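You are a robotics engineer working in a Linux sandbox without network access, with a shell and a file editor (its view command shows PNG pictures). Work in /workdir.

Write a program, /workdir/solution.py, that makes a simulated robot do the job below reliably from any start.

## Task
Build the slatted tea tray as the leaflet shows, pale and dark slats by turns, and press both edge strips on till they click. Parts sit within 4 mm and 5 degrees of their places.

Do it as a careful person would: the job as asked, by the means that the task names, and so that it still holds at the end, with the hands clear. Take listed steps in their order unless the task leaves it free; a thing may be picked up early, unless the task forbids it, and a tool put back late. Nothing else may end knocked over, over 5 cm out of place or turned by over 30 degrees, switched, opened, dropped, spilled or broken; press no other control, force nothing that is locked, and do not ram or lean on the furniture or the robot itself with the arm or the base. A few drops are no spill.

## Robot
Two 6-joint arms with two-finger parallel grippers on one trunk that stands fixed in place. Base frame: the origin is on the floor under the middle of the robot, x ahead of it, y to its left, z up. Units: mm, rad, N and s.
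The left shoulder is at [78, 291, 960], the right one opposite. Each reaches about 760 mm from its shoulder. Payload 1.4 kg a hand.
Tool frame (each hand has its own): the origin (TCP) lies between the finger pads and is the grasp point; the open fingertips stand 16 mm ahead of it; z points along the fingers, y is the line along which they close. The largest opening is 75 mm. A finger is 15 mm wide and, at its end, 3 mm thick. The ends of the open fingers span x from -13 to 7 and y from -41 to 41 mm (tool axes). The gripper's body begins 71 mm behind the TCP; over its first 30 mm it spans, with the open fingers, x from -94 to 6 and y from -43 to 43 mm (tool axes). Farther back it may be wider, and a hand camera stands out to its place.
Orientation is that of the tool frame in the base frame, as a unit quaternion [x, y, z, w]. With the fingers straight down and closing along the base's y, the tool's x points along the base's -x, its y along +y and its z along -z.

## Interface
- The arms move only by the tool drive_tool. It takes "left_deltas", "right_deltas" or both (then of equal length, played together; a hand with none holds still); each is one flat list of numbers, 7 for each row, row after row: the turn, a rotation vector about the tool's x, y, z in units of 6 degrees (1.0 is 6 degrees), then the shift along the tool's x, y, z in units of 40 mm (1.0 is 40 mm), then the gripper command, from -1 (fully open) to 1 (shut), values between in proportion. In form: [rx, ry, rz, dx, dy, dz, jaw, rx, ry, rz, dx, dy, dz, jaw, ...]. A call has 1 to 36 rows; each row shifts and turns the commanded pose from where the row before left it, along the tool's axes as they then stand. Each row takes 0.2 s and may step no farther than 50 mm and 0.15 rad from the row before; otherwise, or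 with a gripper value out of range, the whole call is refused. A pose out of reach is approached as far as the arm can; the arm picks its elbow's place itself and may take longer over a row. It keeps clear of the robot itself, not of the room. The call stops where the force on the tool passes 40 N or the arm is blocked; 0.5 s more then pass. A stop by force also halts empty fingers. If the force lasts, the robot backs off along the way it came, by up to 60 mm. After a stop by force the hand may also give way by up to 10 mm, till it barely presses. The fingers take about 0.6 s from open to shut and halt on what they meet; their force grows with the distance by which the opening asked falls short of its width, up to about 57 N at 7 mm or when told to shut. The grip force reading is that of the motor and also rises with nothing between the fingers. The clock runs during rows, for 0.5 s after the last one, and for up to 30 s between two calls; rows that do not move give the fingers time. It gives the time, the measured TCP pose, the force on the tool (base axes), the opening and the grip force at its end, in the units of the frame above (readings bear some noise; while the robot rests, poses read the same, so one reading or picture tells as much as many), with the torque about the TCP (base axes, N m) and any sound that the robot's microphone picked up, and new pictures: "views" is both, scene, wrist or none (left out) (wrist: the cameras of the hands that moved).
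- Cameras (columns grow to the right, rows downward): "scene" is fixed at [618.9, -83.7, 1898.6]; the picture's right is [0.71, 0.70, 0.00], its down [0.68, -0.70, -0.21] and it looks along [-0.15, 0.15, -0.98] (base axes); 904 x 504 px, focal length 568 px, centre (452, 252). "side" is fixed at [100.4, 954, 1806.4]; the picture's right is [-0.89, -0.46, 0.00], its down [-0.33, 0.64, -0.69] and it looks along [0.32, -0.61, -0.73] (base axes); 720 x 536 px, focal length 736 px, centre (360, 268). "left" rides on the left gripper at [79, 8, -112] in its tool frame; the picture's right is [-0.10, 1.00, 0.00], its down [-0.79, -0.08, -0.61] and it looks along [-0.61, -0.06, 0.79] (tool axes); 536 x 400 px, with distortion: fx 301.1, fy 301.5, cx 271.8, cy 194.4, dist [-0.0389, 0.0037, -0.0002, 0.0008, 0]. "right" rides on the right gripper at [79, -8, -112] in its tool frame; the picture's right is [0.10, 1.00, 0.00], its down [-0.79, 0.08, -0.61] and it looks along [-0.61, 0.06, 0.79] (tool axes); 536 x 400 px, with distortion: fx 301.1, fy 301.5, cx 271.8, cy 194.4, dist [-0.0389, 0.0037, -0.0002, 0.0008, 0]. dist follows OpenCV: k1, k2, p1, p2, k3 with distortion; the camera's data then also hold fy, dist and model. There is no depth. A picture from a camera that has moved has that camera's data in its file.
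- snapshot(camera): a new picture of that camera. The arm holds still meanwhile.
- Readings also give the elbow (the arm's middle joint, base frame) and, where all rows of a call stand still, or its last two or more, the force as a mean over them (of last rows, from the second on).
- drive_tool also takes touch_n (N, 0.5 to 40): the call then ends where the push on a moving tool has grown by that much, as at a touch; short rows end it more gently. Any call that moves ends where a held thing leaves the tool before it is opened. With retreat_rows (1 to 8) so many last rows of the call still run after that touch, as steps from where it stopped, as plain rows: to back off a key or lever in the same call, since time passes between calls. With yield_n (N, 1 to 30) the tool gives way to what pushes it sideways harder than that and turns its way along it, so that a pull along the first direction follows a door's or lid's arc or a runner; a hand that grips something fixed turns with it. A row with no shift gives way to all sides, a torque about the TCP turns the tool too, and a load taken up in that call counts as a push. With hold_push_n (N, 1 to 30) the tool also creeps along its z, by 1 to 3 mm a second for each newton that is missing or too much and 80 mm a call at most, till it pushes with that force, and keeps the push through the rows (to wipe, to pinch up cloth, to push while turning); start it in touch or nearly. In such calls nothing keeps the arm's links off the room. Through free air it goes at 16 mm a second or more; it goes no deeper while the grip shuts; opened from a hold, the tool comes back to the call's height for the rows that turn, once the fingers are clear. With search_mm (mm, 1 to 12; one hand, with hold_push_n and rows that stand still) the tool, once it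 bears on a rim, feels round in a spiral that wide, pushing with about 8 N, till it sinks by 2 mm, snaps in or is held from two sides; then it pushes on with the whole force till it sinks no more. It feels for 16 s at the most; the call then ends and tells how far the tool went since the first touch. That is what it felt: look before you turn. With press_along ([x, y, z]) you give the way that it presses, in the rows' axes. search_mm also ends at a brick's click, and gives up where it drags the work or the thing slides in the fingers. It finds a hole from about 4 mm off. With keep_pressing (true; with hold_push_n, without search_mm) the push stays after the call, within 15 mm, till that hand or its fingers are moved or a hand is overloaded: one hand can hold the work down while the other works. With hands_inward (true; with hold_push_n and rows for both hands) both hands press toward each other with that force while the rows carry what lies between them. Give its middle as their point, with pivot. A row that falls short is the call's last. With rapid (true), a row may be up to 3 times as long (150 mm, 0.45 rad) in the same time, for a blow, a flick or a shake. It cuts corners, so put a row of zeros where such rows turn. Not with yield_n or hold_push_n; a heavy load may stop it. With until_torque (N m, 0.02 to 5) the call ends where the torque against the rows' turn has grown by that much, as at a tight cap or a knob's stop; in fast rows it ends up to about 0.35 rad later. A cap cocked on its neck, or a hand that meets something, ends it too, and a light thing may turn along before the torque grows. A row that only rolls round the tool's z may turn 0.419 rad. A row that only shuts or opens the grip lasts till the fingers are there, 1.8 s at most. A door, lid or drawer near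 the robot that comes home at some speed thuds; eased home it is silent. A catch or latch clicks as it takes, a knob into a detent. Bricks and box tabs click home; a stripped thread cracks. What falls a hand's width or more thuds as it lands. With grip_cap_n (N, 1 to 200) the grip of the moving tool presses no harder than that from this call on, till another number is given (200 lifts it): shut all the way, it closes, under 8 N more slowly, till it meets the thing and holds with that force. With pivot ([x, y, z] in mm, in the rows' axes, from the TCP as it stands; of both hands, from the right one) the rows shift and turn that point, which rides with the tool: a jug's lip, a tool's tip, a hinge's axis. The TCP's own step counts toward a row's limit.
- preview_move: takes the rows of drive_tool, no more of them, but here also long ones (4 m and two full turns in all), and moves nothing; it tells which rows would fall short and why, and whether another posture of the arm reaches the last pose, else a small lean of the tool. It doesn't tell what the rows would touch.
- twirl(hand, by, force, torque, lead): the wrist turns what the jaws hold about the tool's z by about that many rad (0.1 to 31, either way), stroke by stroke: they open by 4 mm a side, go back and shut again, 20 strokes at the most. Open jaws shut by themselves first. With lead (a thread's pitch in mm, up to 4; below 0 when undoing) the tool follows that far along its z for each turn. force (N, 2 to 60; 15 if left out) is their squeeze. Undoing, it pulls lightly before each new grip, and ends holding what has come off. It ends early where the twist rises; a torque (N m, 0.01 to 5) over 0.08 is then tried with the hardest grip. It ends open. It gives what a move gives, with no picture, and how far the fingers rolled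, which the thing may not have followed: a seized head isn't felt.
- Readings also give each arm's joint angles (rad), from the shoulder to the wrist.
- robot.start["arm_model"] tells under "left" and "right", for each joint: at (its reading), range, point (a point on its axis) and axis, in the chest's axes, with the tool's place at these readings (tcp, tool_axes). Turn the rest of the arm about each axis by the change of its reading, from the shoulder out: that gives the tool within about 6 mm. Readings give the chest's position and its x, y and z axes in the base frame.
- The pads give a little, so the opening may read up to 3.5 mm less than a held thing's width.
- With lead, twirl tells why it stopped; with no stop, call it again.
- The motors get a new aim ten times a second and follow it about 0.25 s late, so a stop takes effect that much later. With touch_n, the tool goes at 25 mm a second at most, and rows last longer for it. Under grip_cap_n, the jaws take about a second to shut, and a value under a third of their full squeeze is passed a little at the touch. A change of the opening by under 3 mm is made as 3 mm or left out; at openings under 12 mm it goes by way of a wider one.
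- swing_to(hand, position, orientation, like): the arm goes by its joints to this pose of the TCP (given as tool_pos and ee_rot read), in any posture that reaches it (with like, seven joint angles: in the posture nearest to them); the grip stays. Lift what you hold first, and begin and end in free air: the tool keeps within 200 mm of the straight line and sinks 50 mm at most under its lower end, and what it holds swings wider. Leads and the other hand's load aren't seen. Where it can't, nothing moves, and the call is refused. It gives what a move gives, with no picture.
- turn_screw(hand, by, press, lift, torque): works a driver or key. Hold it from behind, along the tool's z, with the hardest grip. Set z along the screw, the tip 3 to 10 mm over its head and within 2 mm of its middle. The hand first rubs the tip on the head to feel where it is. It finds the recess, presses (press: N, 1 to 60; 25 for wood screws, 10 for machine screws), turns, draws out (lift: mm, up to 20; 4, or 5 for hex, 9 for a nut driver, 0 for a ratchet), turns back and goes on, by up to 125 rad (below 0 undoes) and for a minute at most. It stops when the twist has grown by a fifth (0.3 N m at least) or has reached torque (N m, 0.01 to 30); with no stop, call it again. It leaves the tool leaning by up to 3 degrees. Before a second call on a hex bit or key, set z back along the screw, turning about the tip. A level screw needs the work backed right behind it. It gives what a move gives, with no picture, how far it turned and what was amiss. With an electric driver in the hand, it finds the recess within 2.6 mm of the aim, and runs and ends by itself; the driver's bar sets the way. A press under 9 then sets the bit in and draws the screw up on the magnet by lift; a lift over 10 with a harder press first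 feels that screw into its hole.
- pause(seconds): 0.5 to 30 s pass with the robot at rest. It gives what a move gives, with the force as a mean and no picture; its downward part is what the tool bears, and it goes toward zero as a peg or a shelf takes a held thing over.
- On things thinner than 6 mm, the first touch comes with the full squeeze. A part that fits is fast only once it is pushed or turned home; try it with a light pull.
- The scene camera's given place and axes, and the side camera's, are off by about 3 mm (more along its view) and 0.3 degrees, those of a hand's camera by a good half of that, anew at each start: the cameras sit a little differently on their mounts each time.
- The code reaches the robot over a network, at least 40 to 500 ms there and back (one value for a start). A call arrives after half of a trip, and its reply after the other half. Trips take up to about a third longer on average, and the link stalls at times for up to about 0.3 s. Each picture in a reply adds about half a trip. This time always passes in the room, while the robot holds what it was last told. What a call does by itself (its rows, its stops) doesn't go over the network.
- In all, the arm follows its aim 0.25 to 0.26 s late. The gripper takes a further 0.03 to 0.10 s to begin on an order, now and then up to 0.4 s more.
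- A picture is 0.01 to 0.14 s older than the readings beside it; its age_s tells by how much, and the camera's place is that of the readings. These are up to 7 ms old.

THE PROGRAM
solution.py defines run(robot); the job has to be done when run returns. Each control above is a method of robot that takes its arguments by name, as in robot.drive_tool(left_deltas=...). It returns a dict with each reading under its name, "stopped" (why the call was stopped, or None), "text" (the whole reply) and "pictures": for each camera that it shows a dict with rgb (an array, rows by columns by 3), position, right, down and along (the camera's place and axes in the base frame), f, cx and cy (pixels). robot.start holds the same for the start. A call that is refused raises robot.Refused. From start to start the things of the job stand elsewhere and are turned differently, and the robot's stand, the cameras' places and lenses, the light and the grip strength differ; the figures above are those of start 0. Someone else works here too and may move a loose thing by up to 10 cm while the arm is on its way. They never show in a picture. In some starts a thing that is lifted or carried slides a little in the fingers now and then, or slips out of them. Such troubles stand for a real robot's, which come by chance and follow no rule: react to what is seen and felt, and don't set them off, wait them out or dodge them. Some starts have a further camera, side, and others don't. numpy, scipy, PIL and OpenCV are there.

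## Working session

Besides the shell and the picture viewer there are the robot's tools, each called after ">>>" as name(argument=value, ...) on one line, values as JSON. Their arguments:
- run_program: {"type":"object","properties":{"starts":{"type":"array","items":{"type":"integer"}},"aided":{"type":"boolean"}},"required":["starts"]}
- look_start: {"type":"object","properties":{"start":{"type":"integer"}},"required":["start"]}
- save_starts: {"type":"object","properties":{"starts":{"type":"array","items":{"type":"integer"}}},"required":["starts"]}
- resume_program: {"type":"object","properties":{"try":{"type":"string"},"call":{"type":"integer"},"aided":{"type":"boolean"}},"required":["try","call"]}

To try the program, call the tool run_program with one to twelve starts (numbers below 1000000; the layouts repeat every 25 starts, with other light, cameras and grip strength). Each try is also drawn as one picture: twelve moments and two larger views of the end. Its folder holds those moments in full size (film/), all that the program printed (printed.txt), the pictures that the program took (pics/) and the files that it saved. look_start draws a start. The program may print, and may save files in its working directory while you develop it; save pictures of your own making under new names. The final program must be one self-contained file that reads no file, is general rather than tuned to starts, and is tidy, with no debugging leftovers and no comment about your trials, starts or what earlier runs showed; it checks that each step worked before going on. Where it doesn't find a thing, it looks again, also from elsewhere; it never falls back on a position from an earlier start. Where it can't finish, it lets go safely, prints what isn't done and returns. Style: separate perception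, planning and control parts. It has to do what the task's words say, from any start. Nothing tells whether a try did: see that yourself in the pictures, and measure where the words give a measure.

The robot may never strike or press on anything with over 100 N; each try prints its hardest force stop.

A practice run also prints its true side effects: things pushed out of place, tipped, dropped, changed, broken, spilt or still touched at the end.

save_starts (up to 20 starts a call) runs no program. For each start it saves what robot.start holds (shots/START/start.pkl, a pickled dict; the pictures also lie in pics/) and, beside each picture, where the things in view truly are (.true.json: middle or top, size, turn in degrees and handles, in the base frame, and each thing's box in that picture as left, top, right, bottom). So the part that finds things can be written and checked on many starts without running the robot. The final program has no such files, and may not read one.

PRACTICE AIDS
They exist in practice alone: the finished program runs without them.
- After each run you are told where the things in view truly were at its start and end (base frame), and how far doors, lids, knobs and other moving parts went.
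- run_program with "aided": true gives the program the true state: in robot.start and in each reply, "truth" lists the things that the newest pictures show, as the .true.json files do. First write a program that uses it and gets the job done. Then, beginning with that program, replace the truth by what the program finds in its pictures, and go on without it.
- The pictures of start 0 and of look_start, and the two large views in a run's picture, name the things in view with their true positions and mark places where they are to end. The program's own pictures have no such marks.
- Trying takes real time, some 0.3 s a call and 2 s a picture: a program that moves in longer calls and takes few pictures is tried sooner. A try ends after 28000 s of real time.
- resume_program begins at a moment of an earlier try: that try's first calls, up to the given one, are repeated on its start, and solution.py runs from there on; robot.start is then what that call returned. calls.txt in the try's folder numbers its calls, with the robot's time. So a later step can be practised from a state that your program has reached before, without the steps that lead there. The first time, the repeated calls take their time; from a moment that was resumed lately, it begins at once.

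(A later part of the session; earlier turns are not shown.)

```bash
cd /workdir && cat src/i_job.py
```

```text
# ======================================================================================
# Control: the hands' skills
# ======================================================================================

class Worker:
    """Carries out plans, looking before and after each step."""

    def __init__(self, robot):
        self.robot, self.world = robot, World(robot.start)
        self.arms = {hand: Arm(robot, self.world, hand) for hand in self.world.hands}
        self.calibrated = False

    def other(self, hand):
        return next(each for each in self.world.hands if each is not hand)

    def look(self, *hands, lengthwise=None):
        return self.world.look({hand: self.arms[hand].picture() for hand in hands}, lengthwise)

    def look_for(self, part, *hands):
        """Looks, twice if need be, and makes sure that the part is where it is thought to be."""
        lengthwise, expected = None if part.kind is FRAME else part, part.pose
        seen = any(self.look(*hands, lengthwise=lengthwise) and self.world.sees(part) for _ in range(2))
        if not seen:
            (part if part.state == LOOSE else self.world.frame).lose()
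        if not seen or np.linalg.norm((part.pose - expected)[:3, 3]) > 16:
            raise Mishap(f"the {part.kind.name} is not where it was")

    def go(self, hand, tool):
        if np.linalg.norm((hand.pose - tool)[:3, 3]) > 25:
            self.arms[hand].travel(tool)

    def park(self, hand):
        self.go(hand, park_pose(hand))

    def approach(self, hand, tool, watch=None):
        """Goes over a pose, after the other hand has made way; that one may watch from a pose."""
        other = self.other(hand)

        def crowded(own, others):
            return hand.side * (own[1, 3] - others[1, 3]) < 200 and np.linalg.norm((own - others)[:2, 3]) < 330

        if watch is not None:
            self.arms[other].set_opening(75)
        if watch is not None and not crowded(hand.pose, watch):
            self.go(other, watch)
        elif crowded(tool, other.pose):
            self.park(other)
        self.arms[hand].travel(tool)
        if watch is not None:
            self.go(other, watch)

    def survey(self):
        """Finds all that lies loose: with the fixed cameras, and what these miss with the hands' own."""
        world = self.world
        for hand in world.hands:
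            self.park(hand)
        world.survey([world.fixed_view(name, self.robot.snapshot(camera=name)["pictures"][name])
                      for name in world.cameras])
        if world.those(LOST) or not self.calibrated:
            self.look_round()
        world.trust_unmoved()

    def look_round(self):
        """Each hand looks over its half of the table, which also calibrates it."""
        world = self.world
        for hand in world.hands:
            self.arms[hand].set_opening(75)
            for tool in lookout_poses(world, hand):
                self.arms[hand].travel(tool)
                picture = self.arms[hand].picture()
                if (world.look({hand: picture}) or self.calibrated) and world.those(LOST):
                    world.seek([world.hand_view(hand, picture)])
            self.park(hand)
        self.calibrated = True

    def recover(self):
        """Frees both hands after a mishap, and finds out how things stand."""
        for hand in self.world.hands:
            self._back_off(hand)
        for hand in self.world.hands:
            if hand.load:
                self.put_down(hand)
        self.survey()

    def _back_off(self, hand):
        arm = self.arms[hand]
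        if arm.overstretched:
            arm.bend_elbow()
        arm.relax()
        if not hand.load and arm.jaw > 0.9 and hand.opening > 4:
            arm.open_to(hand.opening + 12)
        arm.rise()

    def withdraw(self):
        """Ends with the hands empty and clear of the work, as far as that can be done."""
        for hand, _ in itertools.product(self.world.hands, range(2)):
            try:
                if hand.load or hand.tips_height() < CLEAR_Z - TABLE_Z:
                    self._back_off(hand)
                if hand.load:
                    self.put_down(hand)
                self.park(hand)
            except Mishap as mishap:
                print(f"Setback: {mishap}")

    def put_down(self, hand):
        where = plan_put_down(self.world, hand)
        if where is None:
            raise Mishap(f"there is no room to lay the {hand.load.kind.name} down")
        self.lay_down(hand, where)

    def take(self, part, stance):
        hand, kind = stance.grasp.hand, part.kind
        arm = self.arms[hand]
        part.node.local = stance.where

        def tool(rise=0.0):
            return shifted(part.pose @ stance.grasp.tool, rise * UP)

        arm.set_opening(stance.opening)
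        self.approach(hand, tool())
        self.look_for(part, hand)
        arm.slide(tool(kind.size[2] + 8), rests=1)
        self.look_for(part, hand)
        arm.settle(tool(kind.size[2] + 8), 1.5, 1.0 * DEG)
        arm.slide(tool(4), pace=8)
        arm.settle(tool(4), 2.0, 1.2 * DEG, tries=2, upright=0.7)
        self._touch_down(hand, tool(), on_table=kind is not PAN)
        if hand.pose[2, 3] > tool(7)[2, 3]:
            part.lose()
            raise Mishap(f"the fingers did not get down round the {kind.name}")
        arm.open_to(0)
        if abs(hand.opening - kind.grip_width) > 4:
            part.lose()
            raise Mishap(f"the fingers did not close on the {kind.name}")
        hand.take_load(part)

    def _touch_down(self, hand, tool, on_table):
        """Lowers the fingertips till they rest lightly on what is under them."""
        arm = self.arms[hand]
        arm.trim[2] = -3.5
        arm.slide(shifted(tool, -6 * UP), pace=6)
        if on_table and abs(hand.tips_height()) < 6:
            hand.tips_on_table()
        arm.ease()

    def let_go(self, hand, opening):
        part, hand.load = hand.load, None
        self.arms[hand].open_to(opening)
        return part

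    def lay_down(self, hand, where):
        """Sets the load on the table and lets go."""
        arm, part = self.arms[hand], hand.load
        self.approach(hand, hand.laying(where))
        self.look(hand, lengthwise=part)
        tool = hand.laying(where)
        arm.slide(shifted(tool, 8 * UP))
        if arm.lag > 20:
            self.world.foreign |= part.footprint(where)
            raise Mishap(f"something is in the way of the {part.kind.name}")
        arm.settle(shifted(tool, 8 * UP), 1.5, 0.7 * DEG, upright=4)
        arm.trim[2] = max(arm.trim[2], -9)
        arm.slide(shifted(tool, -2.5 * UP), pace=5)
        rest = flat_pose(*part.pose[:2, 3], where[2, 3], yaw_of(part.pose))
        self.let_go(hand, part.kind.grip_width + 10).put(LOOSE, rest, lying(3, 2))
        arm.rise()
        self.look_for(part, hand)

    def carry_out(self, transfer):
        hand = transfer.take.grasp.hand
        self.take(transfer.part, transfer.take)
        if transfer.place is None:
            self.lay_down(hand, transfer.leave.where)
        else:
            self.seat(hand, transfer)

    def seat(self, hand, transfer):
        """Lines the load up over its place in the frame, works it in, and lets go."""
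        world, arm, part, watcher = self.world, self.arms[hand], hand.load, self.other(hand)
        fitting = Fitting(world, part, transfer.place, transfer.leave.where)
        self.approach(hand, fitting.tool(fitting.hover()), watch_pose(watcher, fitting.pose[:3, 3]))
        for _ in range(4):
            self._line_up(hand, fitting)
            if self._lower_in(hand, fitting):
                break
            arm.slide(fitting.tool(fitting.hover(28)), pace=8, room=arm.CALM_ROOM)
        else:
            raise Mishap(f"the {part.kind.name} does not go in")
        arm.ease()
        rest = shifted(fitting.pose, part.kind.rest_z * UP)
        self.let_go(hand, transfer.leave.opening).put(SEATED, rest, NEW_SEAT_SPREAD, world.frame.node)
        part.place, part.confirmed = transfer.place, False
        arm.rise()
        self.look_for(part, hand, watcher)
        part.confirmed = True

    def inspect(self, part):
        """Looks from both sides at a part that was let go in its place. If it is not there, seeks it on the table."""
        for hand in self.world.hands:
            self.arms[hand].set_opening(75)
            self.go(hand, watch_pose(hand, part.pose[:3, 3]))
        self.look_for(self.world.frame, *self.world.hands)
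        part.confirmed = self.world.sees(part)
        if not part.confirmed:
            part.lose()
            self.survey()
        if part.state == LOST:
            raise Impasse(f"one {part.kind.name} does not lie right in the frame")

    def _look_at_load(self, hand):
        """Looks with both hands, twice if need be, and makes sure of the frame and the load."""
        world, part = self.world, hand.load
        for _ in range(2):
            frame_seen = self.look(hand, self.other(hand), lengthwise=part) and world.sees(world.frame)
            if frame_seen and world.sees(part):
                return
        if frame_seen:
            raise Mishap(f"the {part.kind.name} has shifted in the fingers")
        world.frame.lose()
        raise Mishap("the frame is not where it was")

    def _line_up(self, hand, fitting):
        """Comes down over the place, and steers till both hands' cameras show the load in line."""
        arm, hover = self.arms[hand], fitting.hover()

        def in_line(tolerance):
            miss = fitting.offsets() - hover
            return (np.abs(miss[:, :2]) < tolerance).all() and miss[:, 2].mean() < 3 and np.ptp(miss[:, 2]) < 3

        self._look_at_load(hand)
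        tool = fitting.tool(fitting.hover(-fitting.hover(0)[0, 2]))
        if min(hand.room(tool), hand.room(fitting.tool(hover))) < 4 or clearance(self.world, tool, hand.opening) < -2:
            raise Mishap(f"the {fitting.kind.name} lies askew in the fingers")
        for _ in range(3):
            for _ in range(3):
                if not in_line(1.0):
                    arm.steer(fitting.tool(hover))
                if arm.lag > 12:
                    raise Mishap(f"something is in the way of the {fitting.kind.name}")
            self._look_at_load(hand)
            if in_line(2.5):
                break

    def _lower_in(self, hand, fitting):
        """Works the load in, and once more if the pictures show it caught but not down. Tells whether it is in."""
        for _ in range(2):
            if not self._work_in(self.arms[hand], fitting):
                return False
            self._look_at_load(hand)
            if fitting.is_down() or not fitting.inside().all():
                break
        return fitting.is_in()

    def _work_in(self, arm, fitting):
        """Lands the load lightly, again and again, till both ends are in and down. Tells whether they are."""
        search, misses = (0, 0, 1.2, -1.2, 2.4, -2.4), 0
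        for _ in range(18):
            start, goal, doubtful = fitting.next_landing(search[misses])
            ends_in, height = fitting.inside().sum(), fitting.heights().max()

            def got_on():
                return fitting.inside().sum() > ends_in if ends_in < 2 else fitting.heights().max() < height - 4

            if misses or (ends_in < 2 and (fitting.heights() < start[:, 2] - 3)[doubtful].any()):
                arm.slide(shifted(fitting.tool(start), 9 * UP), pace=8)
            arm.slide(fitting.tool(goal), pace=5)
            if fitting.is_down() and (not got_on() or fitting.heights().max() < fitting.kind.rest_z + 1.5):
                return True
            landed = fitting.offsets()
            arm.trim += 0.6 * miss_between(fitting.tool(landed), fitting.tool(np.c_[goal[:, :2], landed[:, 2]]))
            if not got_on():
                arm.follow([fitting.tool(offsets) for offsets in fitting.sweep(goal, doubtful)])
            misses = 0 if got_on() else misses + 1
            if misses == len(search):
                break
        return False

    def pull_frame(self, goal):
        """Grips a wall of the frame and slides it over the table toward the goal."""
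        frame, pull = self.world.frame, plan_pull(self.world, goal)
        if pull is None:
            raise Mishap("no hand reaches the frame")
        hand, arm = pull.hand, self.arms[pull.hand]
        arm.set_opening(pull.opening)
        self.approach(hand, frame.pose @ pull.grip)
        self.look_for(frame, hand)
        arm.slide(shifted(frame.pose @ pull.grip, 22 * UP), pace=10)
        arm.settle(shifted(frame.pose @ pull.grip, 22 * UP), 2.0, 1.5 * DEG, tries=2)
        arm.slide(frame.pose @ pull.grip, pace=8)
        arm.settle(frame.pose @ pull.grip, 2.5, 1.5 * DEG, tries=2)
        arm.open_to(0)
        if abs(hand.opening - pull.wall) > 4:
            raise Mishap("the fingers did not close on the frame's wall")
        held = inverse(hand.pose) @ frame.pose
        arm.slide(pull.goal @ pull.grip, pace=6)
        arm.settle(pull.goal @ pull.grip, 6.0, 2 * DEG, tries=2, upright=4, gain=0.9)
        arm.relax()
        reached = hand.pose @ held
        frame.put(LOOSE, flat_pose(*reached[:2, 3], TABLE_Z, yaw_of(reached)), lying(5, 3))
        arm.open_to(min(pull.opening, pull.wall + 16))
        arm.rise()
        self.look_for(frame, hand)

    def hook(self, part):
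        """Draws a part nearer with the shut fingertips."""
        push = plan_hook(self.world, part)
        if push is None:
            raise Mishap(f"one {part.kind.name} is out of reach")
        hand, planned = push.hand, part.pose
        arm = self.arms[hand]

        def tool(rise):
            return shifted(push.tool, (part.pose - planned)[:3, 3] + rise * UP)

        arm.set_opening(0)
        self.approach(hand, tool(0))
        for rise in (35, 18):
            self.look_for(part, hand)
            arm.slide(tool(rise), pace=8, rests=2)
        arm.settle(tool(18), 2.0, 1.5 * DEG)
        arm.trim[2] = -3.5
        for depth in (8, 14, 20):
            arm.slide(tool(-depth), pace=5, rests=1)
            if hand.pose[2, 3] < tool(2)[2, 3]:
                break
        arm.slide(shifted(tool(-depth), push.shift), pace=6)
        part.lose()
        arm.slide(shifted(hand.pose, -6 * unit(push.shift) + 25 * UP))
        self.survey()

    def press_strip(self, part):
        """Presses on the middle of the strip, harder and harder, till it clicks home."""
        spot = np.array([0, 0, STRIP.size[2]])
        push = plan_press(self.world, transform(part.pose, spot))
        if push is None:
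            raise Mishap("no hand reaches the edge strip")
        hand, arm = push.hand, self.arms[push.hand]
        arm.set_opening(0)
        self.approach(hand, push.tool)
        self.look_for(self.world.frame, hand)
        outward = unit((part.pose - self.world.frame.pose)[:3, 3] * (1, 1, 0))
        tool = fingertips_at(transform(part.pose, spot) + 3 * outward, push.tool[:3, :3])
        arm.slide(shifted(tool, 8 * UP))
        arm.settle(shifted(tool, 8 * UP), 2.0, 1.5 * DEG)
        # The soft arm pushes outward as well as down, so the command is drawn in as it sinks.
        way = -UP - 0.13 * unit(np.r_[tool[:2, 3] - hand.kinematics.base, 0])
        arm.slide(shifted(tool, 18 * way), pace=4)
        touched, drift = hand.pose, np.zeros(3)
        for depth in range(24, 140, 6):
            arm.slide(shifted(tool, depth * way - 2 * drift), pace=4)
            part.clicked = "snap" in arm.heard or "click" in arm.heard
            drift = (hand.pose - touched)[:3, 3] * (1, 1, 0)
            if part.clicked or arm.force[2] > 32 or np.linalg.norm(drift) > 6:
                break
        arm.slide(shifted(tool, 18 * UP), pace=10)
        arm.rise()
        if not part.clicked:
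            raise Mishap("the edge strip did not click")


# ======================================================================================
# The job
# ======================================================================================

class Job:
    MOST_STEPS, MOST_MISHAPS, MOST_PULLS = 120, 30, 6
    NEAR_ENOUGH, NEAR_FOR_STRIP, NEAR_FOR_PAN = 445, 480, 505       # of the frame's middle, ahead of the robot

    def __init__(self, robot):
        self.worker = Worker(robot)
        self.world = self.worker.world
        self.pulls = 0

    def open_places(self, kind):
        filled = [part.place for part in self.world.those(SEATED, kind)]
        return [place for place in range(kind.count) if place not in filled]

    def make_room(self, kind):
        """One step toward having the frame where the hands reach all of it. Tells whether one was taken.

        The strips that lie before the frame are laid aside. While there is no room for that, the
        first parts go in where the frame stands, or else the strips and the frame close up.
        """
        world, worker, x = self.world, self.worker, self.world.frame.pose[0, 3]
        strips = sorted(world.those(LOOSE, STRIP), key=lambda part: part.pose[0, 3])
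        near_enough = self.NEAR_FOR_STRIP if world.those(SEATED, PALE_SLAT) else self.NEAR_ENOUGH
        if x < near_enough or self.pulls >= self.MOST_PULLS:
            return False
        way = frame_way(world, frame_spot(world, strips))
        strips = [strip for strip in strips if (strip.footprint() & grown(way, 16)).any()]
        for strip in reversed(strips):
            transfer = plan_relay(world, strip, self.open_places(STRIP), grown(way, 12))
            if transfer and transfer.leave.cost < 0.5:
                worker.carry_out(transfer)
                return True
        transfer = plan_direct(world, kind, self.open_places(kind)) if strips and kind in (PAN, BEARER) else None
        if transfer and transfer.leave.grasp.hand.room(transfer.leave.tool) > 18:
            worker.carry_out(transfer)
            return True
        goal = frame_spot(world)
        for strip in strips if goal[0, 3] > self.NEAR_FOR_PAN else ():
            spot = front_spot(world, strip)
            transfer = None if spot is None else plan_move(world, strip, spot)
            if transfer:
                worker.carry_out(transfer)
                return True
        if goal[0, 3] > x - 15:
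            return False
        self.pulls += 1
        worker.pull_frame(goal)
        return True

    def advance(self, kind):
        """One step toward having a further part of this kind in the frame."""
        world, places = self.world, self.open_places(kind)
        parts = sorted(world.those(LOOSE, kind), key=lambda part: part.pose[0, 3])
        if not parts:
            raise Mishap(f"one {kind.name} is not to be seen")
        transfer = plan_direct(world, kind, places) or plan_relay(world, parts[0], places)
        if transfer is None:
            self.worker.hook(parts[0])
            return
        self.worker.carry_out(transfer)

    def step(self):
        """Does the next thing. Tells whether there was one."""
        if self.world.frame.state == LOST:
            raise Mishap("the frame is not to be seen")
        kinds = [kind for kind in LEAFLET_ORDER if self.open_places(kind)]
        unconfirmed = [part for part in self.world.those(SEATED) if not part.confirmed]
        unpressed = [part for part in self.world.those(SEATED, STRIP) if not part.clicked]
        if unconfirmed:
            self.worker.inspect(unconfirmed[0])
        elif unpressed and kinds in ([], [STRIP]):
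            self.worker.press_strip(unpressed[0])
        elif kinds and not self.make_room(kinds[0]):
            self.advance(kinds[0])
        return bool(kinds or unconfirmed or unpressed)

    def do(self):
        mishaps, action = 0, self.worker.survey
        for _ in range(self.MOST_STEPS):
            try:
                if action:
                    action()
                action = None
                if not self.step():
                    break
            except Mishap as mishap:
                print(f"Setback: {mishap}")
                mishaps, action = mishaps + 1, self.worker.recover
                if mishaps > self.MOST_MISHAPS:
                    break
            except Impasse as impasse:
                print(f"Stopping: {impasse}")
                break
        self.worker.withdraw()
        self.report()

    def report(self):
        undone = [f"{len(self.open_places(kind))} x {kind.name} not in place"
                  for kind in LEAFLET_ORDER if self.open_places(kind)]
        undone += ["edge strip not clicked home" for part in self.world.those(SEATED, STRIP) if not part.clicked]
        print("Not done: " + "; ".join(undone) if undone else "The tray is built.")


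def run(robot):
    Job(robot).do()
```

```bash
cd /workdir && cat src/f_world.py && cat dev/b && ls dev && ls runs/042_start118 && cat dev/trace*.py | head -120
```

```text
# ======================================================================================
# Perception: what is known of the parts and the hands
# ======================================================================================

LOST, LOOSE, HELD, SEATED = "lost", "loose", "held", "seated"


def lying(shift, turn_deg):
    """The spread of a part that lies flat."""
    return spread((shift, shift, 0.05), (0.02, 0.02, turn_deg))


USUAL_SPREAD = {LOOSE: lying(0.8, 0.5), HELD: spread((0.4, 0.1, 0.3), (0.2, 0.4, 0.1)),
                SEATED: spread((0.6, 0.4, 0.3), (0.4, 0.2, 0.2))}
NEW_GRIP_SPREAD = spread((1.2, 1.2, 0.8), (1.0, 1.0, 0.6))
NEW_SEAT_SPREAD = spread((1.5, 1.0, 2.0), (1.5, 1.0, 0.7))
SLID_GRIP_SPREAD = spread((4.0, 0.3, 4.0), (0.6, 4.0, 0.3))


class Part(Body):
    def __init__(self, kind):
        super().__init__(kind.shape, Node(pose()))
        self.kind, self.state, self.sigma = kind, LOST, None
        self.place = None           # its number among the kind's places, once it is seated
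        self.match = None           # the share of its edges found in the last look, if it was in view
        self.maybe_unmoved = False  # it is lost, but no picture has shown it gone
        self.confirmed = False      # it was seen in its place after it was let go
        self.clicked = False

    def put(self, state, where, sigma, parent=None):
        self.state, self.sigma, self.node.parent = state, sigma, parent
        self.node.expect(where if parent is None else inverse(parent.pose) @ where, sigma)

    def lose(self):
        """It is no longer known where the part is; its pose is where it was last."""
        self.maybe_unmoved, self.place = self.state == LOOSE, None
        self.put(LOST, self.pose, None)

    def footprint(self, where=None):
        return fill_hull(transform(self.pose if where is None else where, self.shape.bounds.corners))


class Hand:
    def __init__(self, name, start):
        self.name, self.side = name, 1 if name == "left" else -1
        self.kinematics = Kinematics(start["arm_model"][name], np.array(start["chest position"]))
        reading = self.reading_in(start)
        self.calibration = Calibration(self.kinematics, reading)
        self.opening = start[name + "_opening"]
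        self.node = Node(reading)
        self.mount = inverse(reading) @ camera_pose(start["pictures"][name])
        self.camera = Node(self.mount, parent=self.node)
        self.load, self.first_grip, self.grip_is_new = None, None, False

    def reading_in(self, reply):
        return pose(reply[self.name + "_tool_pos"], Rotation.from_quat(reply[self.name + "_ee_rot"]).as_matrix())

    def note(self, reading):
        self.calibration.follow(reading)
        self.node.local = self.calibration.true_pose(reading)

    @property
    def reading(self):
        return self.calibration.reading

    @property
    def pose(self):
        return self.node.pose

    def take_load(self, part):
        """The fingers have shut on a part, which they centre and square."""
        held = inverse(self.pose) @ part.pose
        along, across = unit(held[:3, 0] * (1, 0, 1)), np.array([0, np.sign(held[1, 1]), 0])
        held = pose(held[:3, 3] * (1, 0, 1), np.c_[along, across, np.cross(along, across)])
        part.put(HELD, self.pose @ held, NEW_GRIP_SPREAD, self.node)
        self.load, self.first_grip, self.grip_is_new = part, inverse(held), True

    def laying(self, where):
        """The tool's pose that lays the load at a pose. If it has tilted in the fingers, the table rights it."""
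        tool = where @ self.first_grip
        return shifted(tool, (where - tool @ self.load.node.local)[:3, 3] * (1, 1, 0))

    def drop_load(self):
        self.load.lose()
        self.load = None

    def _move_tool(self, shift):
        """The fingers lie by this shift from where they were thought to, as seen from the camera."""
        for node in [self.camera] + ([self.load.node] if self.load else []):
            node.local = pose(-shift) @ node.local
        self.calibration.move_tool(shift)
        self.note(self.reading)

    def centre_on_load(self):
        """A held part lies midway between the pads, which tells how far aside the camera truly sits."""
        aside = inverse(self.load.node.local)[1, 3] * -self.load.node.local[1, 1]
        self._move_tool(np.array([0, 0.6 * aside, 0]))
        self.grip_is_new = False

    def outline(self):
        """Points all over the hand and its load, in the tool frame."""
        if not self.load:
            return hand_points(0)
        points = np.vstack([self.load.shape.bounds.corners, self.load.shape.points[::7]])
        return np.vstack([hand_points(0), transform(self.load.node.local, points)])

    def tips_height(self):
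        return transform(self.pose, hand_points(0))[:, 2].min() - TABLE_Z

    def tips_on_table(self):
        """The fingertips touch the table, which tells how far ahead of the camera they truly are."""
        self._move_tool(np.array([0, 0, 0.6 * np.clip(self.tips_height() + 0.7, -3, 3)]))

    def room(self, tool):
        """How much the arm has to spare at a true pose: in reach, and between its camera and the trunk."""
        reading = self.calibration.reading_for(tool, 2)
        from_trunk = np.max(np.abs((reading @ self.mount)[:2, 3]) - TRUNK_REACH)
        return min(self.kinematics.solve(reading)[1], from_trunk)


class World:
    LEAST_POINTS = 14
    GOOD_MATCH = 0.55

    def __init__(self, start):
        self.hands = [Hand(name, start) for name in ("left", "right")]
        self.parts = [Part(kind) for kind in KINDS for _ in range(kind.count)]
        self.frame = self.parts[0]
        self.cameras = {name: Node(camera_pose(picture), spread((3, 3, 5), 0.3))
                        for name, picture in start["pictures"].items() if name in ("scene", "side")}
        self.overview = self.table = self.ground = None
        self.foreign = np.ones(GRID.shape[:2], bool)

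    def those(self, state, kind=None):
        return [part for part in self.parts if part.state == state and kind in (None, part.kind)]

    def known(self):
        unknown = (LOST, SEATED) if self.frame.state == LOST else (LOST,)
        return [part for part in self.parts if part.state not in unknown]

    def _screens(self, viewer):
        return [body for hand in self.hands for body in hand_bodies(hand.node, hand.opening, hand is viewer)]

    def fixed_view(self, name, picture):
        return View(picture, self.cameras[name], self._screens(None), self.ground)

    def hand_view(self, hand, picture):
        return View(picture, hand.camera, self._screens(hand), self.ground)

    def free_distance(self, ignore=(), reserved=False):
        """For each cell of the table, the distance to the nearest thing on it or reserved cell."""
        taken = self.foreign | reserved
        for part in self.those(LOOSE):
            if part not in ignore:
                taken |= part.footprint()
        for part in self.those(LOST):
            taken |= grown(part.footprint(), 60)
        return distance_inside(~taken)

    def survey(self, views):
        """Notes which parts the views show gone, and then seeks all lost parts in them."""
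        for view in views if self.known() else ():
            top = self._aligned(view)
            for part in self.parts:
                if (part.state == LOOSE or part.state == LOST and part.maybe_unmoved) and top.shows_gone(part):
                    part.lose()
                    part.maybe_unmoved = False
        self.seek(views)

    def seek(self, views):
        for view in views:
            if view.node is self.cameras["scene"]:
                self.overview = TopView(view)
                self.table = self.overview.table_top() if self.table is None else self.table
            if self.those(LOST):
                self._find_lost(self._aligned(view))
            self._map_table()

    def _aligned(self, view):
        """The view from above, with a fixed camera's place corrected by the parts that are known."""
        if view.node.parent is None:
            fit([view], self.known(), self.known(), [view.node], ((9, 6), (4, 2)))
        return TopView(view)

    def _find_lost(self, top):
        fresh = []
        for kind in KINDS:
            lost = self.those(LOST, kind)
            materials = (WALNUT, PALE, BLACK) if kind is FRAME and self.those(SEATED) else (kind.material,)
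            found = top.find(kind, len(lost), self.known(), self.table, materials) if lost else ()
            for part, where in zip(lost, found):
                yaw = yaw_of(part.pose) + wrap(yaw_of(where) - yaw_of(part.pose), np.pi)
                part.put(LOOSE, flat_pose(*where[:3, 3], yaw), lying(5, 3))
                fresh.append(part)
        if fresh:
            fit([top.view], self.known(), self.known(), [part.node for part in fresh], ((6, 4), (3, 2)))
        for part in fresh:
            part.sigma = lying(2, 1.5)

    def _map_table(self):
        """What the last overview shows on the table besides the kit's parts is foreign."""
        top = self.overview
        explained = np.any([grown(top.silhouette(part, 0.0), 12) for part in self.known()] + [top.bare], axis=0)
        self.foreign &= grown(distance_inside(~explained & (distance_inside(self.table) > 12)) > 5, 8)
        self.ground = (distance_inside(self.table) > 6) & ~self.foreign

    def trust_unmoved(self):
        """Parts that are found nowhere else, and that no view shows gone, still lie where they lay."""
        for part in self.those(LOST):
            if part.maybe_unmoved:
                part.put(LOOSE, part.pose, lying(3, 2))

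    def look(self, pictures, lengthwise=None):
        """Fits the hands and the parts to the hand cameras' pictures. Tells whether they fitted."""
        parts = self.known()
        before = {part: part.node.local for part in parts}
        for part in parts:
            part.node.expect(part.node.local, part.sigma)
        views = {hand: self.hand_view(hand, picture) for hand, picture in pictures.items()}
        for hand in views:
            hand.calibration.expect(hand.node)
        for hand, view in views.items():
            self._aim_roughly(hand, view)
        nodes = [hand.node for hand in views] + [part.node for part in parts]
        outlines = fit(views.values(), parts, parts, nodes, ((10, 6), (4, 2.5)))
        if lengthwise:
            reach = 48 if lengthwise.state == LOOSE else 16
            shift = length_search(lengthwise, [each for each in outlines if each.body is lengthwise], reach)
            if shift:
                lengthwise.node.expect(lengthwise.node.local @ pose((shift, 0, 0)), lengthwise.sigma)
        for hand in views:
            if hand.load:
                self._follow_slide(hand.load, views.values())
        outlines = fit(views.values(), parts, parts, nodes, ((2.5, 2),))
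        return self._accept(views, outlines, before)

    def _follow_slide(self, part, views):
        """Moves a held part in the plane of the pads, if the pictures clearly fit better that way."""
        node = part.node
        prior, grip = node.mean, node.local

        def trial(start, sigma, reaches):
            node.expect(start, sigma)
            outlines = fit(views, [part], self.known(), [node], reaches)
            return self._match(outlines) or 0.0, support_of(outlines)[0], node.local

        match, found, _ = trial(grip, part.sigma, ((2,),))
        pads, trials = pose(TIP * 0.7), []
        for turn, out in itertools.product(sorted(range(-28, 29, 4), key=abs), (0, 6)) if match < 0.7 else ():
            start = pads @ step_pose(np.array([0, 0, out, 0, turn * DEG, 0])) @ inverse(pads) @ grip
            trials.append(trial(start, SLID_GRIP_SPREAD, ((12, 8), (5, 2))))
        trials = [each for each in trials if each[1] > found]
        best, _, slid = max(trials, key=lambda each: each[0], default=(0.0, 0.0, None))
        if best > max(match + 0.15, self.GOOD_MATCH):
            node.expect(slid, NEW_GRIP_SPREAD)
        else:
            node.expect(prior, part.sigma)
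            node.local = grip

    def _aim_roughly(self, hand, view):
        """Turns a hand whose pose is still vague till the picture roughly fits."""
        sigma = np.sqrt(np.diag(hand.node.covariance))
        reach = min(2.5 * np.hypot(sigma[:3].max() / 170, sigma[3:].max()), 10 * DEG)
        parts = self.known()
        outlines = outlines_of([view], [part for part in parts if part.state != HELD], parts)
        if reach > 2 * DEG and sum(map(len, outlines)) > self.LEAST_POINTS:
            steps = int(min(2.5 * sigma[3:].max() / (2 * DEG), 3))
            turn = slide_search(view, outlines, reach, np.arange(-steps, steps + 1) * 2 * DEG)
            hand.node.local = hand.camera.pose @ turn @ inverse(hand.camera.local)

    def _match(self, outlines):
        found, count = support_of(outlines)
        return found / count if count >= self.LEAST_POINTS else None

    def _accept(self, views, outlines, before):
        """Keeps what fitted well; the other parts go back to where they were thought to be before."""
        fitted = True
        for hand, view in views.items():
            match = self._match([each for each in outlines if each.view is view and each.body.state != HELD])
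            if match is not None and match > 0.45:
                hand.calibration.learn(hand.node)
            else:
                hand.node.local, fitted = hand.node.mean, False
        for part in self.known():
            part.match = self._match([outline for outline in outlines if part.node in outline.body.node.chain()])
            if fitted and self.sees(part):
                seen = np.sqrt(np.diag(part.node.covariance))
                part.sigma = np.maximum(seen, USUAL_SPREAD[part.state])
            else:
                part.node.local = before[part]
        for hand in views:
            if fitted and hand.load and hand.grip_is_new and self.sees(hand.load):
                hand.centre_on_load()
        return fitted

    def sees(self, part):
        return part.match is not None and part.match > self.GOOD_MATCH
#!/bin/bash
cd /workdir; python3 dev/build.py dev/state.py dev/trace.py $@; python3 -m pyflakes solution.py 2>/dev/null | grep -v redefin | head
b
base.py
build.py
crop.py
dry.py
ed.py
err1.py
explore_head.py
fing.py
geo1.pkl
geo1.py
geo2.pkl
geo2.py
kin0.py
lay.py
lib.py
lint.py
mkres.py
mont.py
noside.py
replay.py
shapefit.py
show.sh
state.py
summ.py
test_survey.py
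top.py
tour.pkl
tour.py
tourfit.py
trace.py
x1.py
x_fric.py
x_press.py
x_survey.py
zoom.py
calls.txt
film
film.png
pics
printed.txt
solution.py
import pickle, time, traceback, os
np.set_printoptions(precision=1, suppress=True, linewidth=220)
_T={'t':0,'n':0,'calls':0,'depth':0,'w':None,'looks':[]}
_L=open('trace.txt','w') if __name__!='__main__' and 'Rec' not in globals() and os.environ.get('OFFLINE') is None else None
def _p(*a): print('%6.1f #%d'%(_T['t'],_T['calls']),' '*_T['depth'],*a,file=_L,flush=True)
def _d(P): return '(%.1f %.1f %.1f|%.1f)'%(*P[:3,3],yaw_of(P)/DEG)
def _s(x):
    if isinstance(x,Part): return x.kind.name+_d(x.pose)
    if isinstance(x,(Hand,Kind)): return x.name
    if isinstance(x,Transfer): return '%s %s off%.0f p%.0f open%.0f ->%s pl%s c%.1f/%.1f'%(_s(x.part),x.take.grasp.hand.name,x.take.grasp.offset,x.take.grasp.pitch/DEG,x.take.opening,_d(x.leave.where),x.place,x.take.cost,x.leave.cost)
    if isinstance(x,Push): return 'push %s %s %s by %s c%.1f'%(x.hand.name,x.tool[:3,3],np.array(hand_angles(x.tool[:3,:3]))/DEG,x.shift,x.cost)
    if isinstance(x,np.ndarray) and x.shape==(4,4): return _d(x)
    if isinstance(x,float): return '%.1f'%x
    return str(x) if isinstance(x,(int,bool,np.bool_,str)) else ''
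def _trace(cls,name,after=None):
    f=getattr(cls,name)
    def g(self,*a,**k):
        if not after: _p(name,*[_s(x) for x in a])
        _T['depth']+=1
        try: r=f(self,*a,**k)
        except Mishap as e:
            if not hasattr(e,'told'): e.told=1; _p('MISHAP',e)
            raise
        finally: _T['depth']-=1
        if after: after(self,r,*a,**k)
        return r
    setattr(cls,name,g)
for n in ('survey','look_round','carry_out','pull_frame','hook','press_strip','_work_in','recover','put_down'): _trace(Worker,n)
def _after_drive(self,r,*a,**k):
    h=self.hand; e=miss_between(self.command,h.reading); line=''
    w=_T['w']
    if h.load and _T.get('local') is not None: line=str(_T['local'].offsets().ravel())
    snd=['HEARD '+self.heard] if self.heard else []
    _p('.',h.name[0],h.pose[:3,3],'e',e[:3],e[3:]/DEG,'F',self.force,'o%.1f'%h.opening,line,*snd,*(['room%.0f/%.0f'%(h.kinematics.solve(self.command)[1],h.kinematics.solve(h.reading)[1]),'q',np.array(_T['reply'][h.name+'_joint angles'])/DEG] if h.kinematics.solve(h.reading)[1]<7 else []))
_trace(Arm,'drive',_after_drive)
_fi=Fitting.__init__
def _finit(self,*a): _fi(self,*a); _T['local']=_T['fit']=self
Fitting.__init__=_finit
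_trace(Arm,'follow')
_trace(Hand,'_move_tool',lambda self,r,s:_p('tool',self.name,s))
_fs=World._follow_slide
def _follow(self,part,views):
    g=part.node.mean; t=time.time(); _fs(self,part,views)
    if part.node.mean is not g:
        s=step_between(g,part.node.mean); _p('SLID',s[:3],s[3:]/DEG,'%.1fs'%(time.time()-t))
World._follow_slide=_follow
_lg=Worker.let_go
def _let(self,*a): _T['local']=None; _T['last']=a[0].load; return _lg(self,*a)
Worker.let_go=_let
_acc=World._accept
def _accept(self,views,outlines,before):
    ch={h.name[0]:step_between(h.node.mean,h.node.local) for h in views}
    im=overlay(views,outlines)
    mv={p:step_between(p.node.mean,p.node.local) for p in self.known()}
    r=_acc(self,views,outlines,before); _T['n']+=1
    cv2.imwrite('look%03d.jpg'%_T['n'],im)
    line=' '.join('%s%s%s'%(k,v[:3],v[3:]/DEG) for k,v in ch.items())
    ms=' '.join('%s%d'%(p.kind.name[:2],p.match*100)+('*' if np.linalg.norm(mv[p][:3])>1.5 else '') for p in self.known() if p.match is not None and (p.match<0.75 or p.state==HELD or p.kind is FRAME or np.linalg.norm(mv[p][:3])>1.5))
    for p in self.those(SEATED):
        if p.match is not None and p is _T.get('last'): line+=' seat%s'%_T['fit'].offsets().ravel()
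    for h in views:
        if h.load:
            line+=' grip%s%s'%(mv[h.load][:3],mv[h.load][3:]/DEG)
            if _T.get('local') is not None: line+=' off'+str(_T['local'].offsets().ravel())
    lw=_T.get('lw')
    if lw: line+=' M%s'%('-' if lw.match is None else '%d'%(lw.match*100))
    _p('LOOK',_T['n'],'ok' if r else 'FAILED',line,ms)
    return r
World._accept=_accept
_tk=Worker.take
def _take(self,*a): _T['last']=_T['local']=None; return _tk(self,*a)
Worker.take=_take
_lk=World.look
def _look(self,pictures,lengthwise=None):
    _T['lw']=lengthwise
    _T['looks'].append((dump_world(self),{h.name:dict(p,rgb=int(p['rgb'].sum())) for h,p in pictures.items()},self.parts.index(lengthwise) if lengthwise else None))
    return _lk(self,pictures,lengthwise)
World.look=_look
_trace(World,'seek',lambda self,r,v:_p('SURVEY',*[_s(p) if p.state==LOOSE else p.state for p in self.parts]))
_ph=plan_hook
def plan_hook(*a):
    r=_ph(*a); _p(_s(r)); return r
class _Robot:
    def __init__(s,r): s.r=r; s.start=r.start; s.Refused=r.Refused
    def __getattr__(s,n):
        def g(**k):
            r=getattr(s.r,n)(**k); _T['calls']+=1; _T['t']=r.get('t',_T['t']); _T['reply']=r if 't' in r and 'left_opening' in r else _T.get('reply'); return r
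        return g
_wi=Worker.__init__
def _init(self,robot): _wi(self,robot); _T['w']=self
Worker.__init__=_init
Job.MOST_MISHAPS=6
_run=run
def run(robot):
    t=time.time()
    try: _run(_Robot(robot))
    except Exception as e: _p(traceback.format_exc()); print('EXC',repr(e))
    w=_T['w'].world
    pickle.dump((robot.start,_T['looks'],dump_world(w)),open('looks.pkl','wb'))
    print('END cpu %.0f wall %.0f'%(time.process_time(),time.time()-t),[p.state for p in w.parts].count(SEATED),'seated',sum(p.clicked for p in w.parts),'clicked')
_cl=Arm._call
def _call(self,control,**k):
    try: return _cl(self,control,**k)
    except Mishap as e:
        r=_T.get('reply')
        if r: _p('TEXT',' | '.join(l for l in r['text'].split('\n') if not l.startswith(('left_','right_','chest')) or l.startswith(self.hand.name+'_joint') or l.startswith(self.hand.name+'_tool'))[:700])
        raise
Arm._call=_call
_trace(Arm,'_brushes_foreign_things',lambda self,r,c:r and _p('HIGH'))
```

```bash
cd /workdir && dev/b && wc -l solution.py && ls runs/042_start118/pics | wc -l && grep -n "" runs/042_start118/calls.txt | sed -n 1,5p | cut -c1-200
```

```text
2448 lines
2447 solution.py
642
1:1 6.3 s drive_tool
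2:2 9.8 s drive_tool
3:3 10.0 s snapshot
4:4 10.2 s snapshot
5:5 21.2 s drive_tool
```

>>> run_program(starts=[118,105])

```text
start 118: the program ran to its end; ended at 977 s after 579 calls; force stops 0; side effects: none; picture: runs/043_start118/film.png
truly, at the start (base frame, mm): tea tray frame middle [543.0, 148.0, 775.0], turned -91.0 degrees; drip pan middle [454.0, 504.0, 751.0], turned 0.0 degrees; notched bearer middle [520.0, 399.0, 750.0], turned 1.0 degrees; notched bearer middle [555.0, 341.0, 750.0], turned -8.0 degrees; pale slat middle [337.0, -125.0, 746.0], turned -63.0 degrees; dark slat middle [550.0, -165.0, 746.0], turned -89.0 degrees; pale slat middle [407.0, -138.0, 746.0], turned -89.0 degrees; dark slat middle [609.0, -134.0, 746.0], turned -94.0 degrees; pale slat middle [453.0, -147.0, 746.0], turned -87.0 degrees; dark slat middle [686.0, -50.0, 746.0], turned -75.0 degrees; pale slat middle [497.0, -142.0, 746.0], turned -88.0 degrees; edge strip middle [343.0, 117.0, 746.0], turned -95.0 degrees; edge strip middle [411.0, 145.0, 746.0], turned -90.0 degrees
truly, at the end (base frame, mm): tea tray frame middle [439.0, 124.0, 775.0], turned -89.0 degrees; drip pan middle [441.0, 125.0, 763.0], turned -89.0 degrees; notched bearer middle [480.0, 124.0, 786.0], turned -89.0 degrees; notched bearer middle [399.0, 124.0, 786.0], turned -89.0 degrees; pale slat middle [442.0, 13.0, 794.0], turned 0.0 degrees; dark slat middle [439.0, 49.0, 794.0], turned -180.0 degrees; pale slat middle [439.0, 87.0, 794.0], turned 1.0 degrees; dark slat middle [439.0, 124.0, 794.0], turned -180.0 degrees; pale slat middle [438.0, 161.0, 794.0], turned 1.0 degrees; dark slat middle [438.0, 198.0, 794.0], turned 0.0 degrees; pale slat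 middle [437.0, 235.0, 794.0], turned -180.0 degrees; edge strip middle [363.0, 123.0, 807.0], turned -89.0 degrees; edge strip middle [515.0, 125.0, 807.0], turned -89.0 degrees; short upright middle [457.0, 630.0, 790.0], turned -90.0 degrees; short upright middle [457.0, 690.0, 790.0], turned -90.0 degrees; short upright middle [457.0, 750.0, 790.0], turned -90.0 degrees
The tray is built.
END cpu 98 wall 854 12 seated 2 clicked

start 105: the program ran to its end; ended at 1141 s after 652 calls; force stops 0; side effects: none; picture: runs/043_start105/film.png
truly, at the start (base frame, mm): tea tray frame middle [578.0, 133.0, 775.0], turned -91.0 degrees; drip pan middle [495.0, 497.0, 751.0], turned -4.0 degrees; notched bearer middle [541.0, 377.0, 750.0], turned 3.0 degrees; notched bearer middle [493.0, 337.0, 750.0], turned -1.0 degrees; pale slat middle [352.0, -155.0, 746.0], turned -94.0 degrees; dark slat middle [555.0, -150.0, 746.0], turned -92.0 degrees; pale slat middle [408.0, -135.0, 746.0], turned -94.0 degrees; dark slat middle [604.0, -156.0, 746.0], turned -89.0 degrees; pale slat middle [452.0, -137.0, 746.0], turned -91.0 degrees; dark slat middle [768.0, -133.0, 746.0], turned 100.0 degrees; pale slat middle [507.0, -143.0, 746.0], turned -86.0 degrees; edge strip middle [343.0, 157.0, 746.0], turned -90.0 degrees; edge strip middle [423.0, 156.0, 746.0], turned -90.0 degrees
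truly, at the end (base frame, mm): tea tray frame middle [431.0, 128.0, 775.0], turned -90.0 degrees; drip pan middle [433.0, 129.0, 763.0], turned -90.0 degrees; notched bearer middle [471.0, 128.0, 786.0], turned -90.0 degrees; notched bearer middle [390.0, 128.0, 786.0], turned -90.0 degrees; pale slat middle [432.0, 91.0, 794.0], turned 0.0 degrees; dark slat middle [430.0, 54.0, 794.0], turned 180.0 degrees; pale slat middle [430.0, 17.0, 794.0], turned 180.0 degrees; dark slat middle [429.0, 128.0, 794.0], turned 180.0 degrees; pale slat middle [430.0, 165.0, 794.0], turned 0.0 degrees; dark slat middle [429.0, 202.0, 794.0], turned -180.0 degrees; pale slat middle [429.0, 239.0, 794.0], turned 180.0 degrees; edge strip middle [355.0, 128.0, 807.0], turned -90.0 degrees; edge strip middle [507.0, 129.0, 807.0], turned -90.0 degrees; short upright middle [457.0, 630.0, 790.0], turned -90.0 degrees; short upright middle [457.0, 690.0, 790.0], turned -90.0 degrees; short upright middle [457.0, 750.0, 790.0], turned -90.0 degrees
The tray is built.
END cpu 104 wall 976 12 seated 2 clicked
```

```bash
cd /workdir && cp /tmp/solution_042.py solution.py && awk '$2>215 && $2<345' runs/042_start118/calls.txt | awk '{printf "%s@%s:%s  ", $1,$2,substr($4,1,4)}'; echo; ls runs/042_start118/pics | grep png | sed -n 30,130p | tr '\n' ' '; cat dev/mont.py; cat runs/042_start118/pics/$(ls runs/042_start118/pics | grep json | sed -n 50p)
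```

```text
121@216.5:driv  122@216.7:snap  123@219.3:driv  124@219.4:snap  125@220.6:driv  126@222.3:driv  127@223.5:driv  128@224.3:driv  129@225.9:driv  130@227.8:driv  131@234.0:driv  132@234.2:snap  133@234.4:snap  134@234.6:snap  135@237.0:driv  136@238.2:driv  137@239.1:driv  138@239.2:snap  139@239.4:snap  140@239.7:snap  141@241.5:driv  142@242.3:driv  143@243.2:driv  144@243.3:snap  145@243.5:snap  146@243.8:snap  147@245.5:driv  148@246.4:driv  149@246.5:snap  150@246.8:snap  151@249.1:driv  152@250.4:driv  153@251.8:driv  154@253.3:driv  155@254.7:driv  156@254.9:snap  157@255.1:snap  158@255.3:snap  159@257.1:driv  160@258.5:driv  161@260.2:driv  162@260.3:snap  163@260.6:snap  164@260.8:snap  165@266.5:driv  166@266.7:snap  167@269.0:driv  168@269.2:snap  169@270.3:driv  170@271.2:driv  171@272.8:driv  172@273.7:driv  173@274.5:driv  174@276.0:driv  175@276.8:driv  176@278.3:driv  177@280.3:driv  178@286.2:driv  179@286.3:snap  180@286.6:snap  181@286.8:snap  182@287.0:snap  183@289.4:driv  184@290.7:driv  185@290.8:snap  186@291.0:snap  187@293.5:driv  188@294.7:driv  189@296.2:driv  190@297.6:driv  191@299.1:driv  192@299.3:snap  193@299.5:snap  194@299.7:snap  195@302.8:snap  196@303.0:snap  197@306.9:driv  198@308.5:driv  199@309.4:driv  200@310.2:driv  201@313.7:driv  202@313.9:snap  203@316.7:driv  204@317.6:driv  205@319.0:driv  206@320.5:driv  207@322.5:driv  208@322.7:snap  209@322.9:snap  210@330.5:driv  211@338.4:driv  212@339.3:driv  213@339.4:snap  214@339.6:snap  
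082_right.png 085_left.png 087_left.png 088_left.png 097_left.png 105_left.png 107_left.png 108_left.png 111_left.png 119_left.png 129_left.png 130_left.png 132_left.png 133_left.png 146_left.png 148_left.png 150_left.png 160_left.png 161_left.png 162_right.png 166_left.png 167_left.png 168_right.png 172_left.png 173_left.png 174_right.png 178_left.png 179_right.png 185_left.png 186_left.png 187_right.png 192_left.png 193_left.png 194_right.png 196_left.png 198_left.png 210_left.png 211_left.png 212_right.png 213_right.png 217_left.png 218_right.png 224_left.png 225_left.png 226_right.png 227_left.png 228_right.png 235_left.png 241_left.png 242_left.png 247_scene.png 248_side.png 250_left.png 251_left.png 253_left.png 254_left.png 267_left.png 268_left.png 269_right.png 274_left.png 275_left.png 276_right.png 282_left.png 283_left.png 284_right.png 285_left.png 286_right.png 293_left.png 294_left.png 301_left.png 302_left.png 307_scene.png 308_side.png 310_left.png 311_left.png 313_left.png 314_left.png 324_left.png 325_left.png 326_right.png 329_left.png 330_left.png 331_right.png 337_left.png 338_right.png 339_left.png 340_right.png 347_left.png 348_left.png 354_left.png 355_left.png 360_scene.png 361_side.png 363_left.png 364_left.png 366_left.png 367_left.png 377_left.png 378_left.png 379_right.png 382_left.png import sys,cv2,numpy as np
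out=sys.argv[1]; cols=int(sys.argv[2]); sc=float(sys.argv[3])
ims=[cv2.imread(f) for f in sys.argv[4:]]
h=max(i.shape[0] for i in ims); w=max(i.shape[1] for i in ims)
T=[]
for f,i in zip(sys.argv[4:],ims):
    c=np.zeros((h,w,3),np.uint8); c[:i.shape[0],:i.shape[1]]=i
    c=cv2.resize(c,None,fx=sc,fy=sc,interpolation=cv2.INTER_CUBIC if sc>1 else cv2.INTER_AREA)
    cv2.putText(c,f.split('/')[-1][:-4],(5,c.shape[0]-8),0,0.5,(0,255,255),1); T.append(c)
while len(T)%cols: T.append(np.zeros_like(T[0]))
cv2.imwrite(out,np.vstack([np.hstack(T[i:i+cols]) for i in range(0,len(T),cols)]))
{"position": [473.5, 215.8, 921.8], "right": [0.9925, -0.1009, 0.0691], "down": [-0.1172, -0.6231, 0.7733], "along": [-0.035, -0.7756, -0.6302], "f": 301.1, "cx": 271.8, "cy": 194.4, "fy": 301.5, "dist": [-0.0389, 0.0037, -0.0002, 0.0008, 0], "model": "radial", "age_s": 0.034}
```

```bash
cd /workdir/runs/042_start118/pics && python3 /workdir/dev/mont.py /tmp/m1.png 3 1.0 217_left.png 225_left.png 226_right.png 275_left.png 283_left.png 284_right.png 330_left.png 337_left.png 338_right.png
```

```text
(no output)
```

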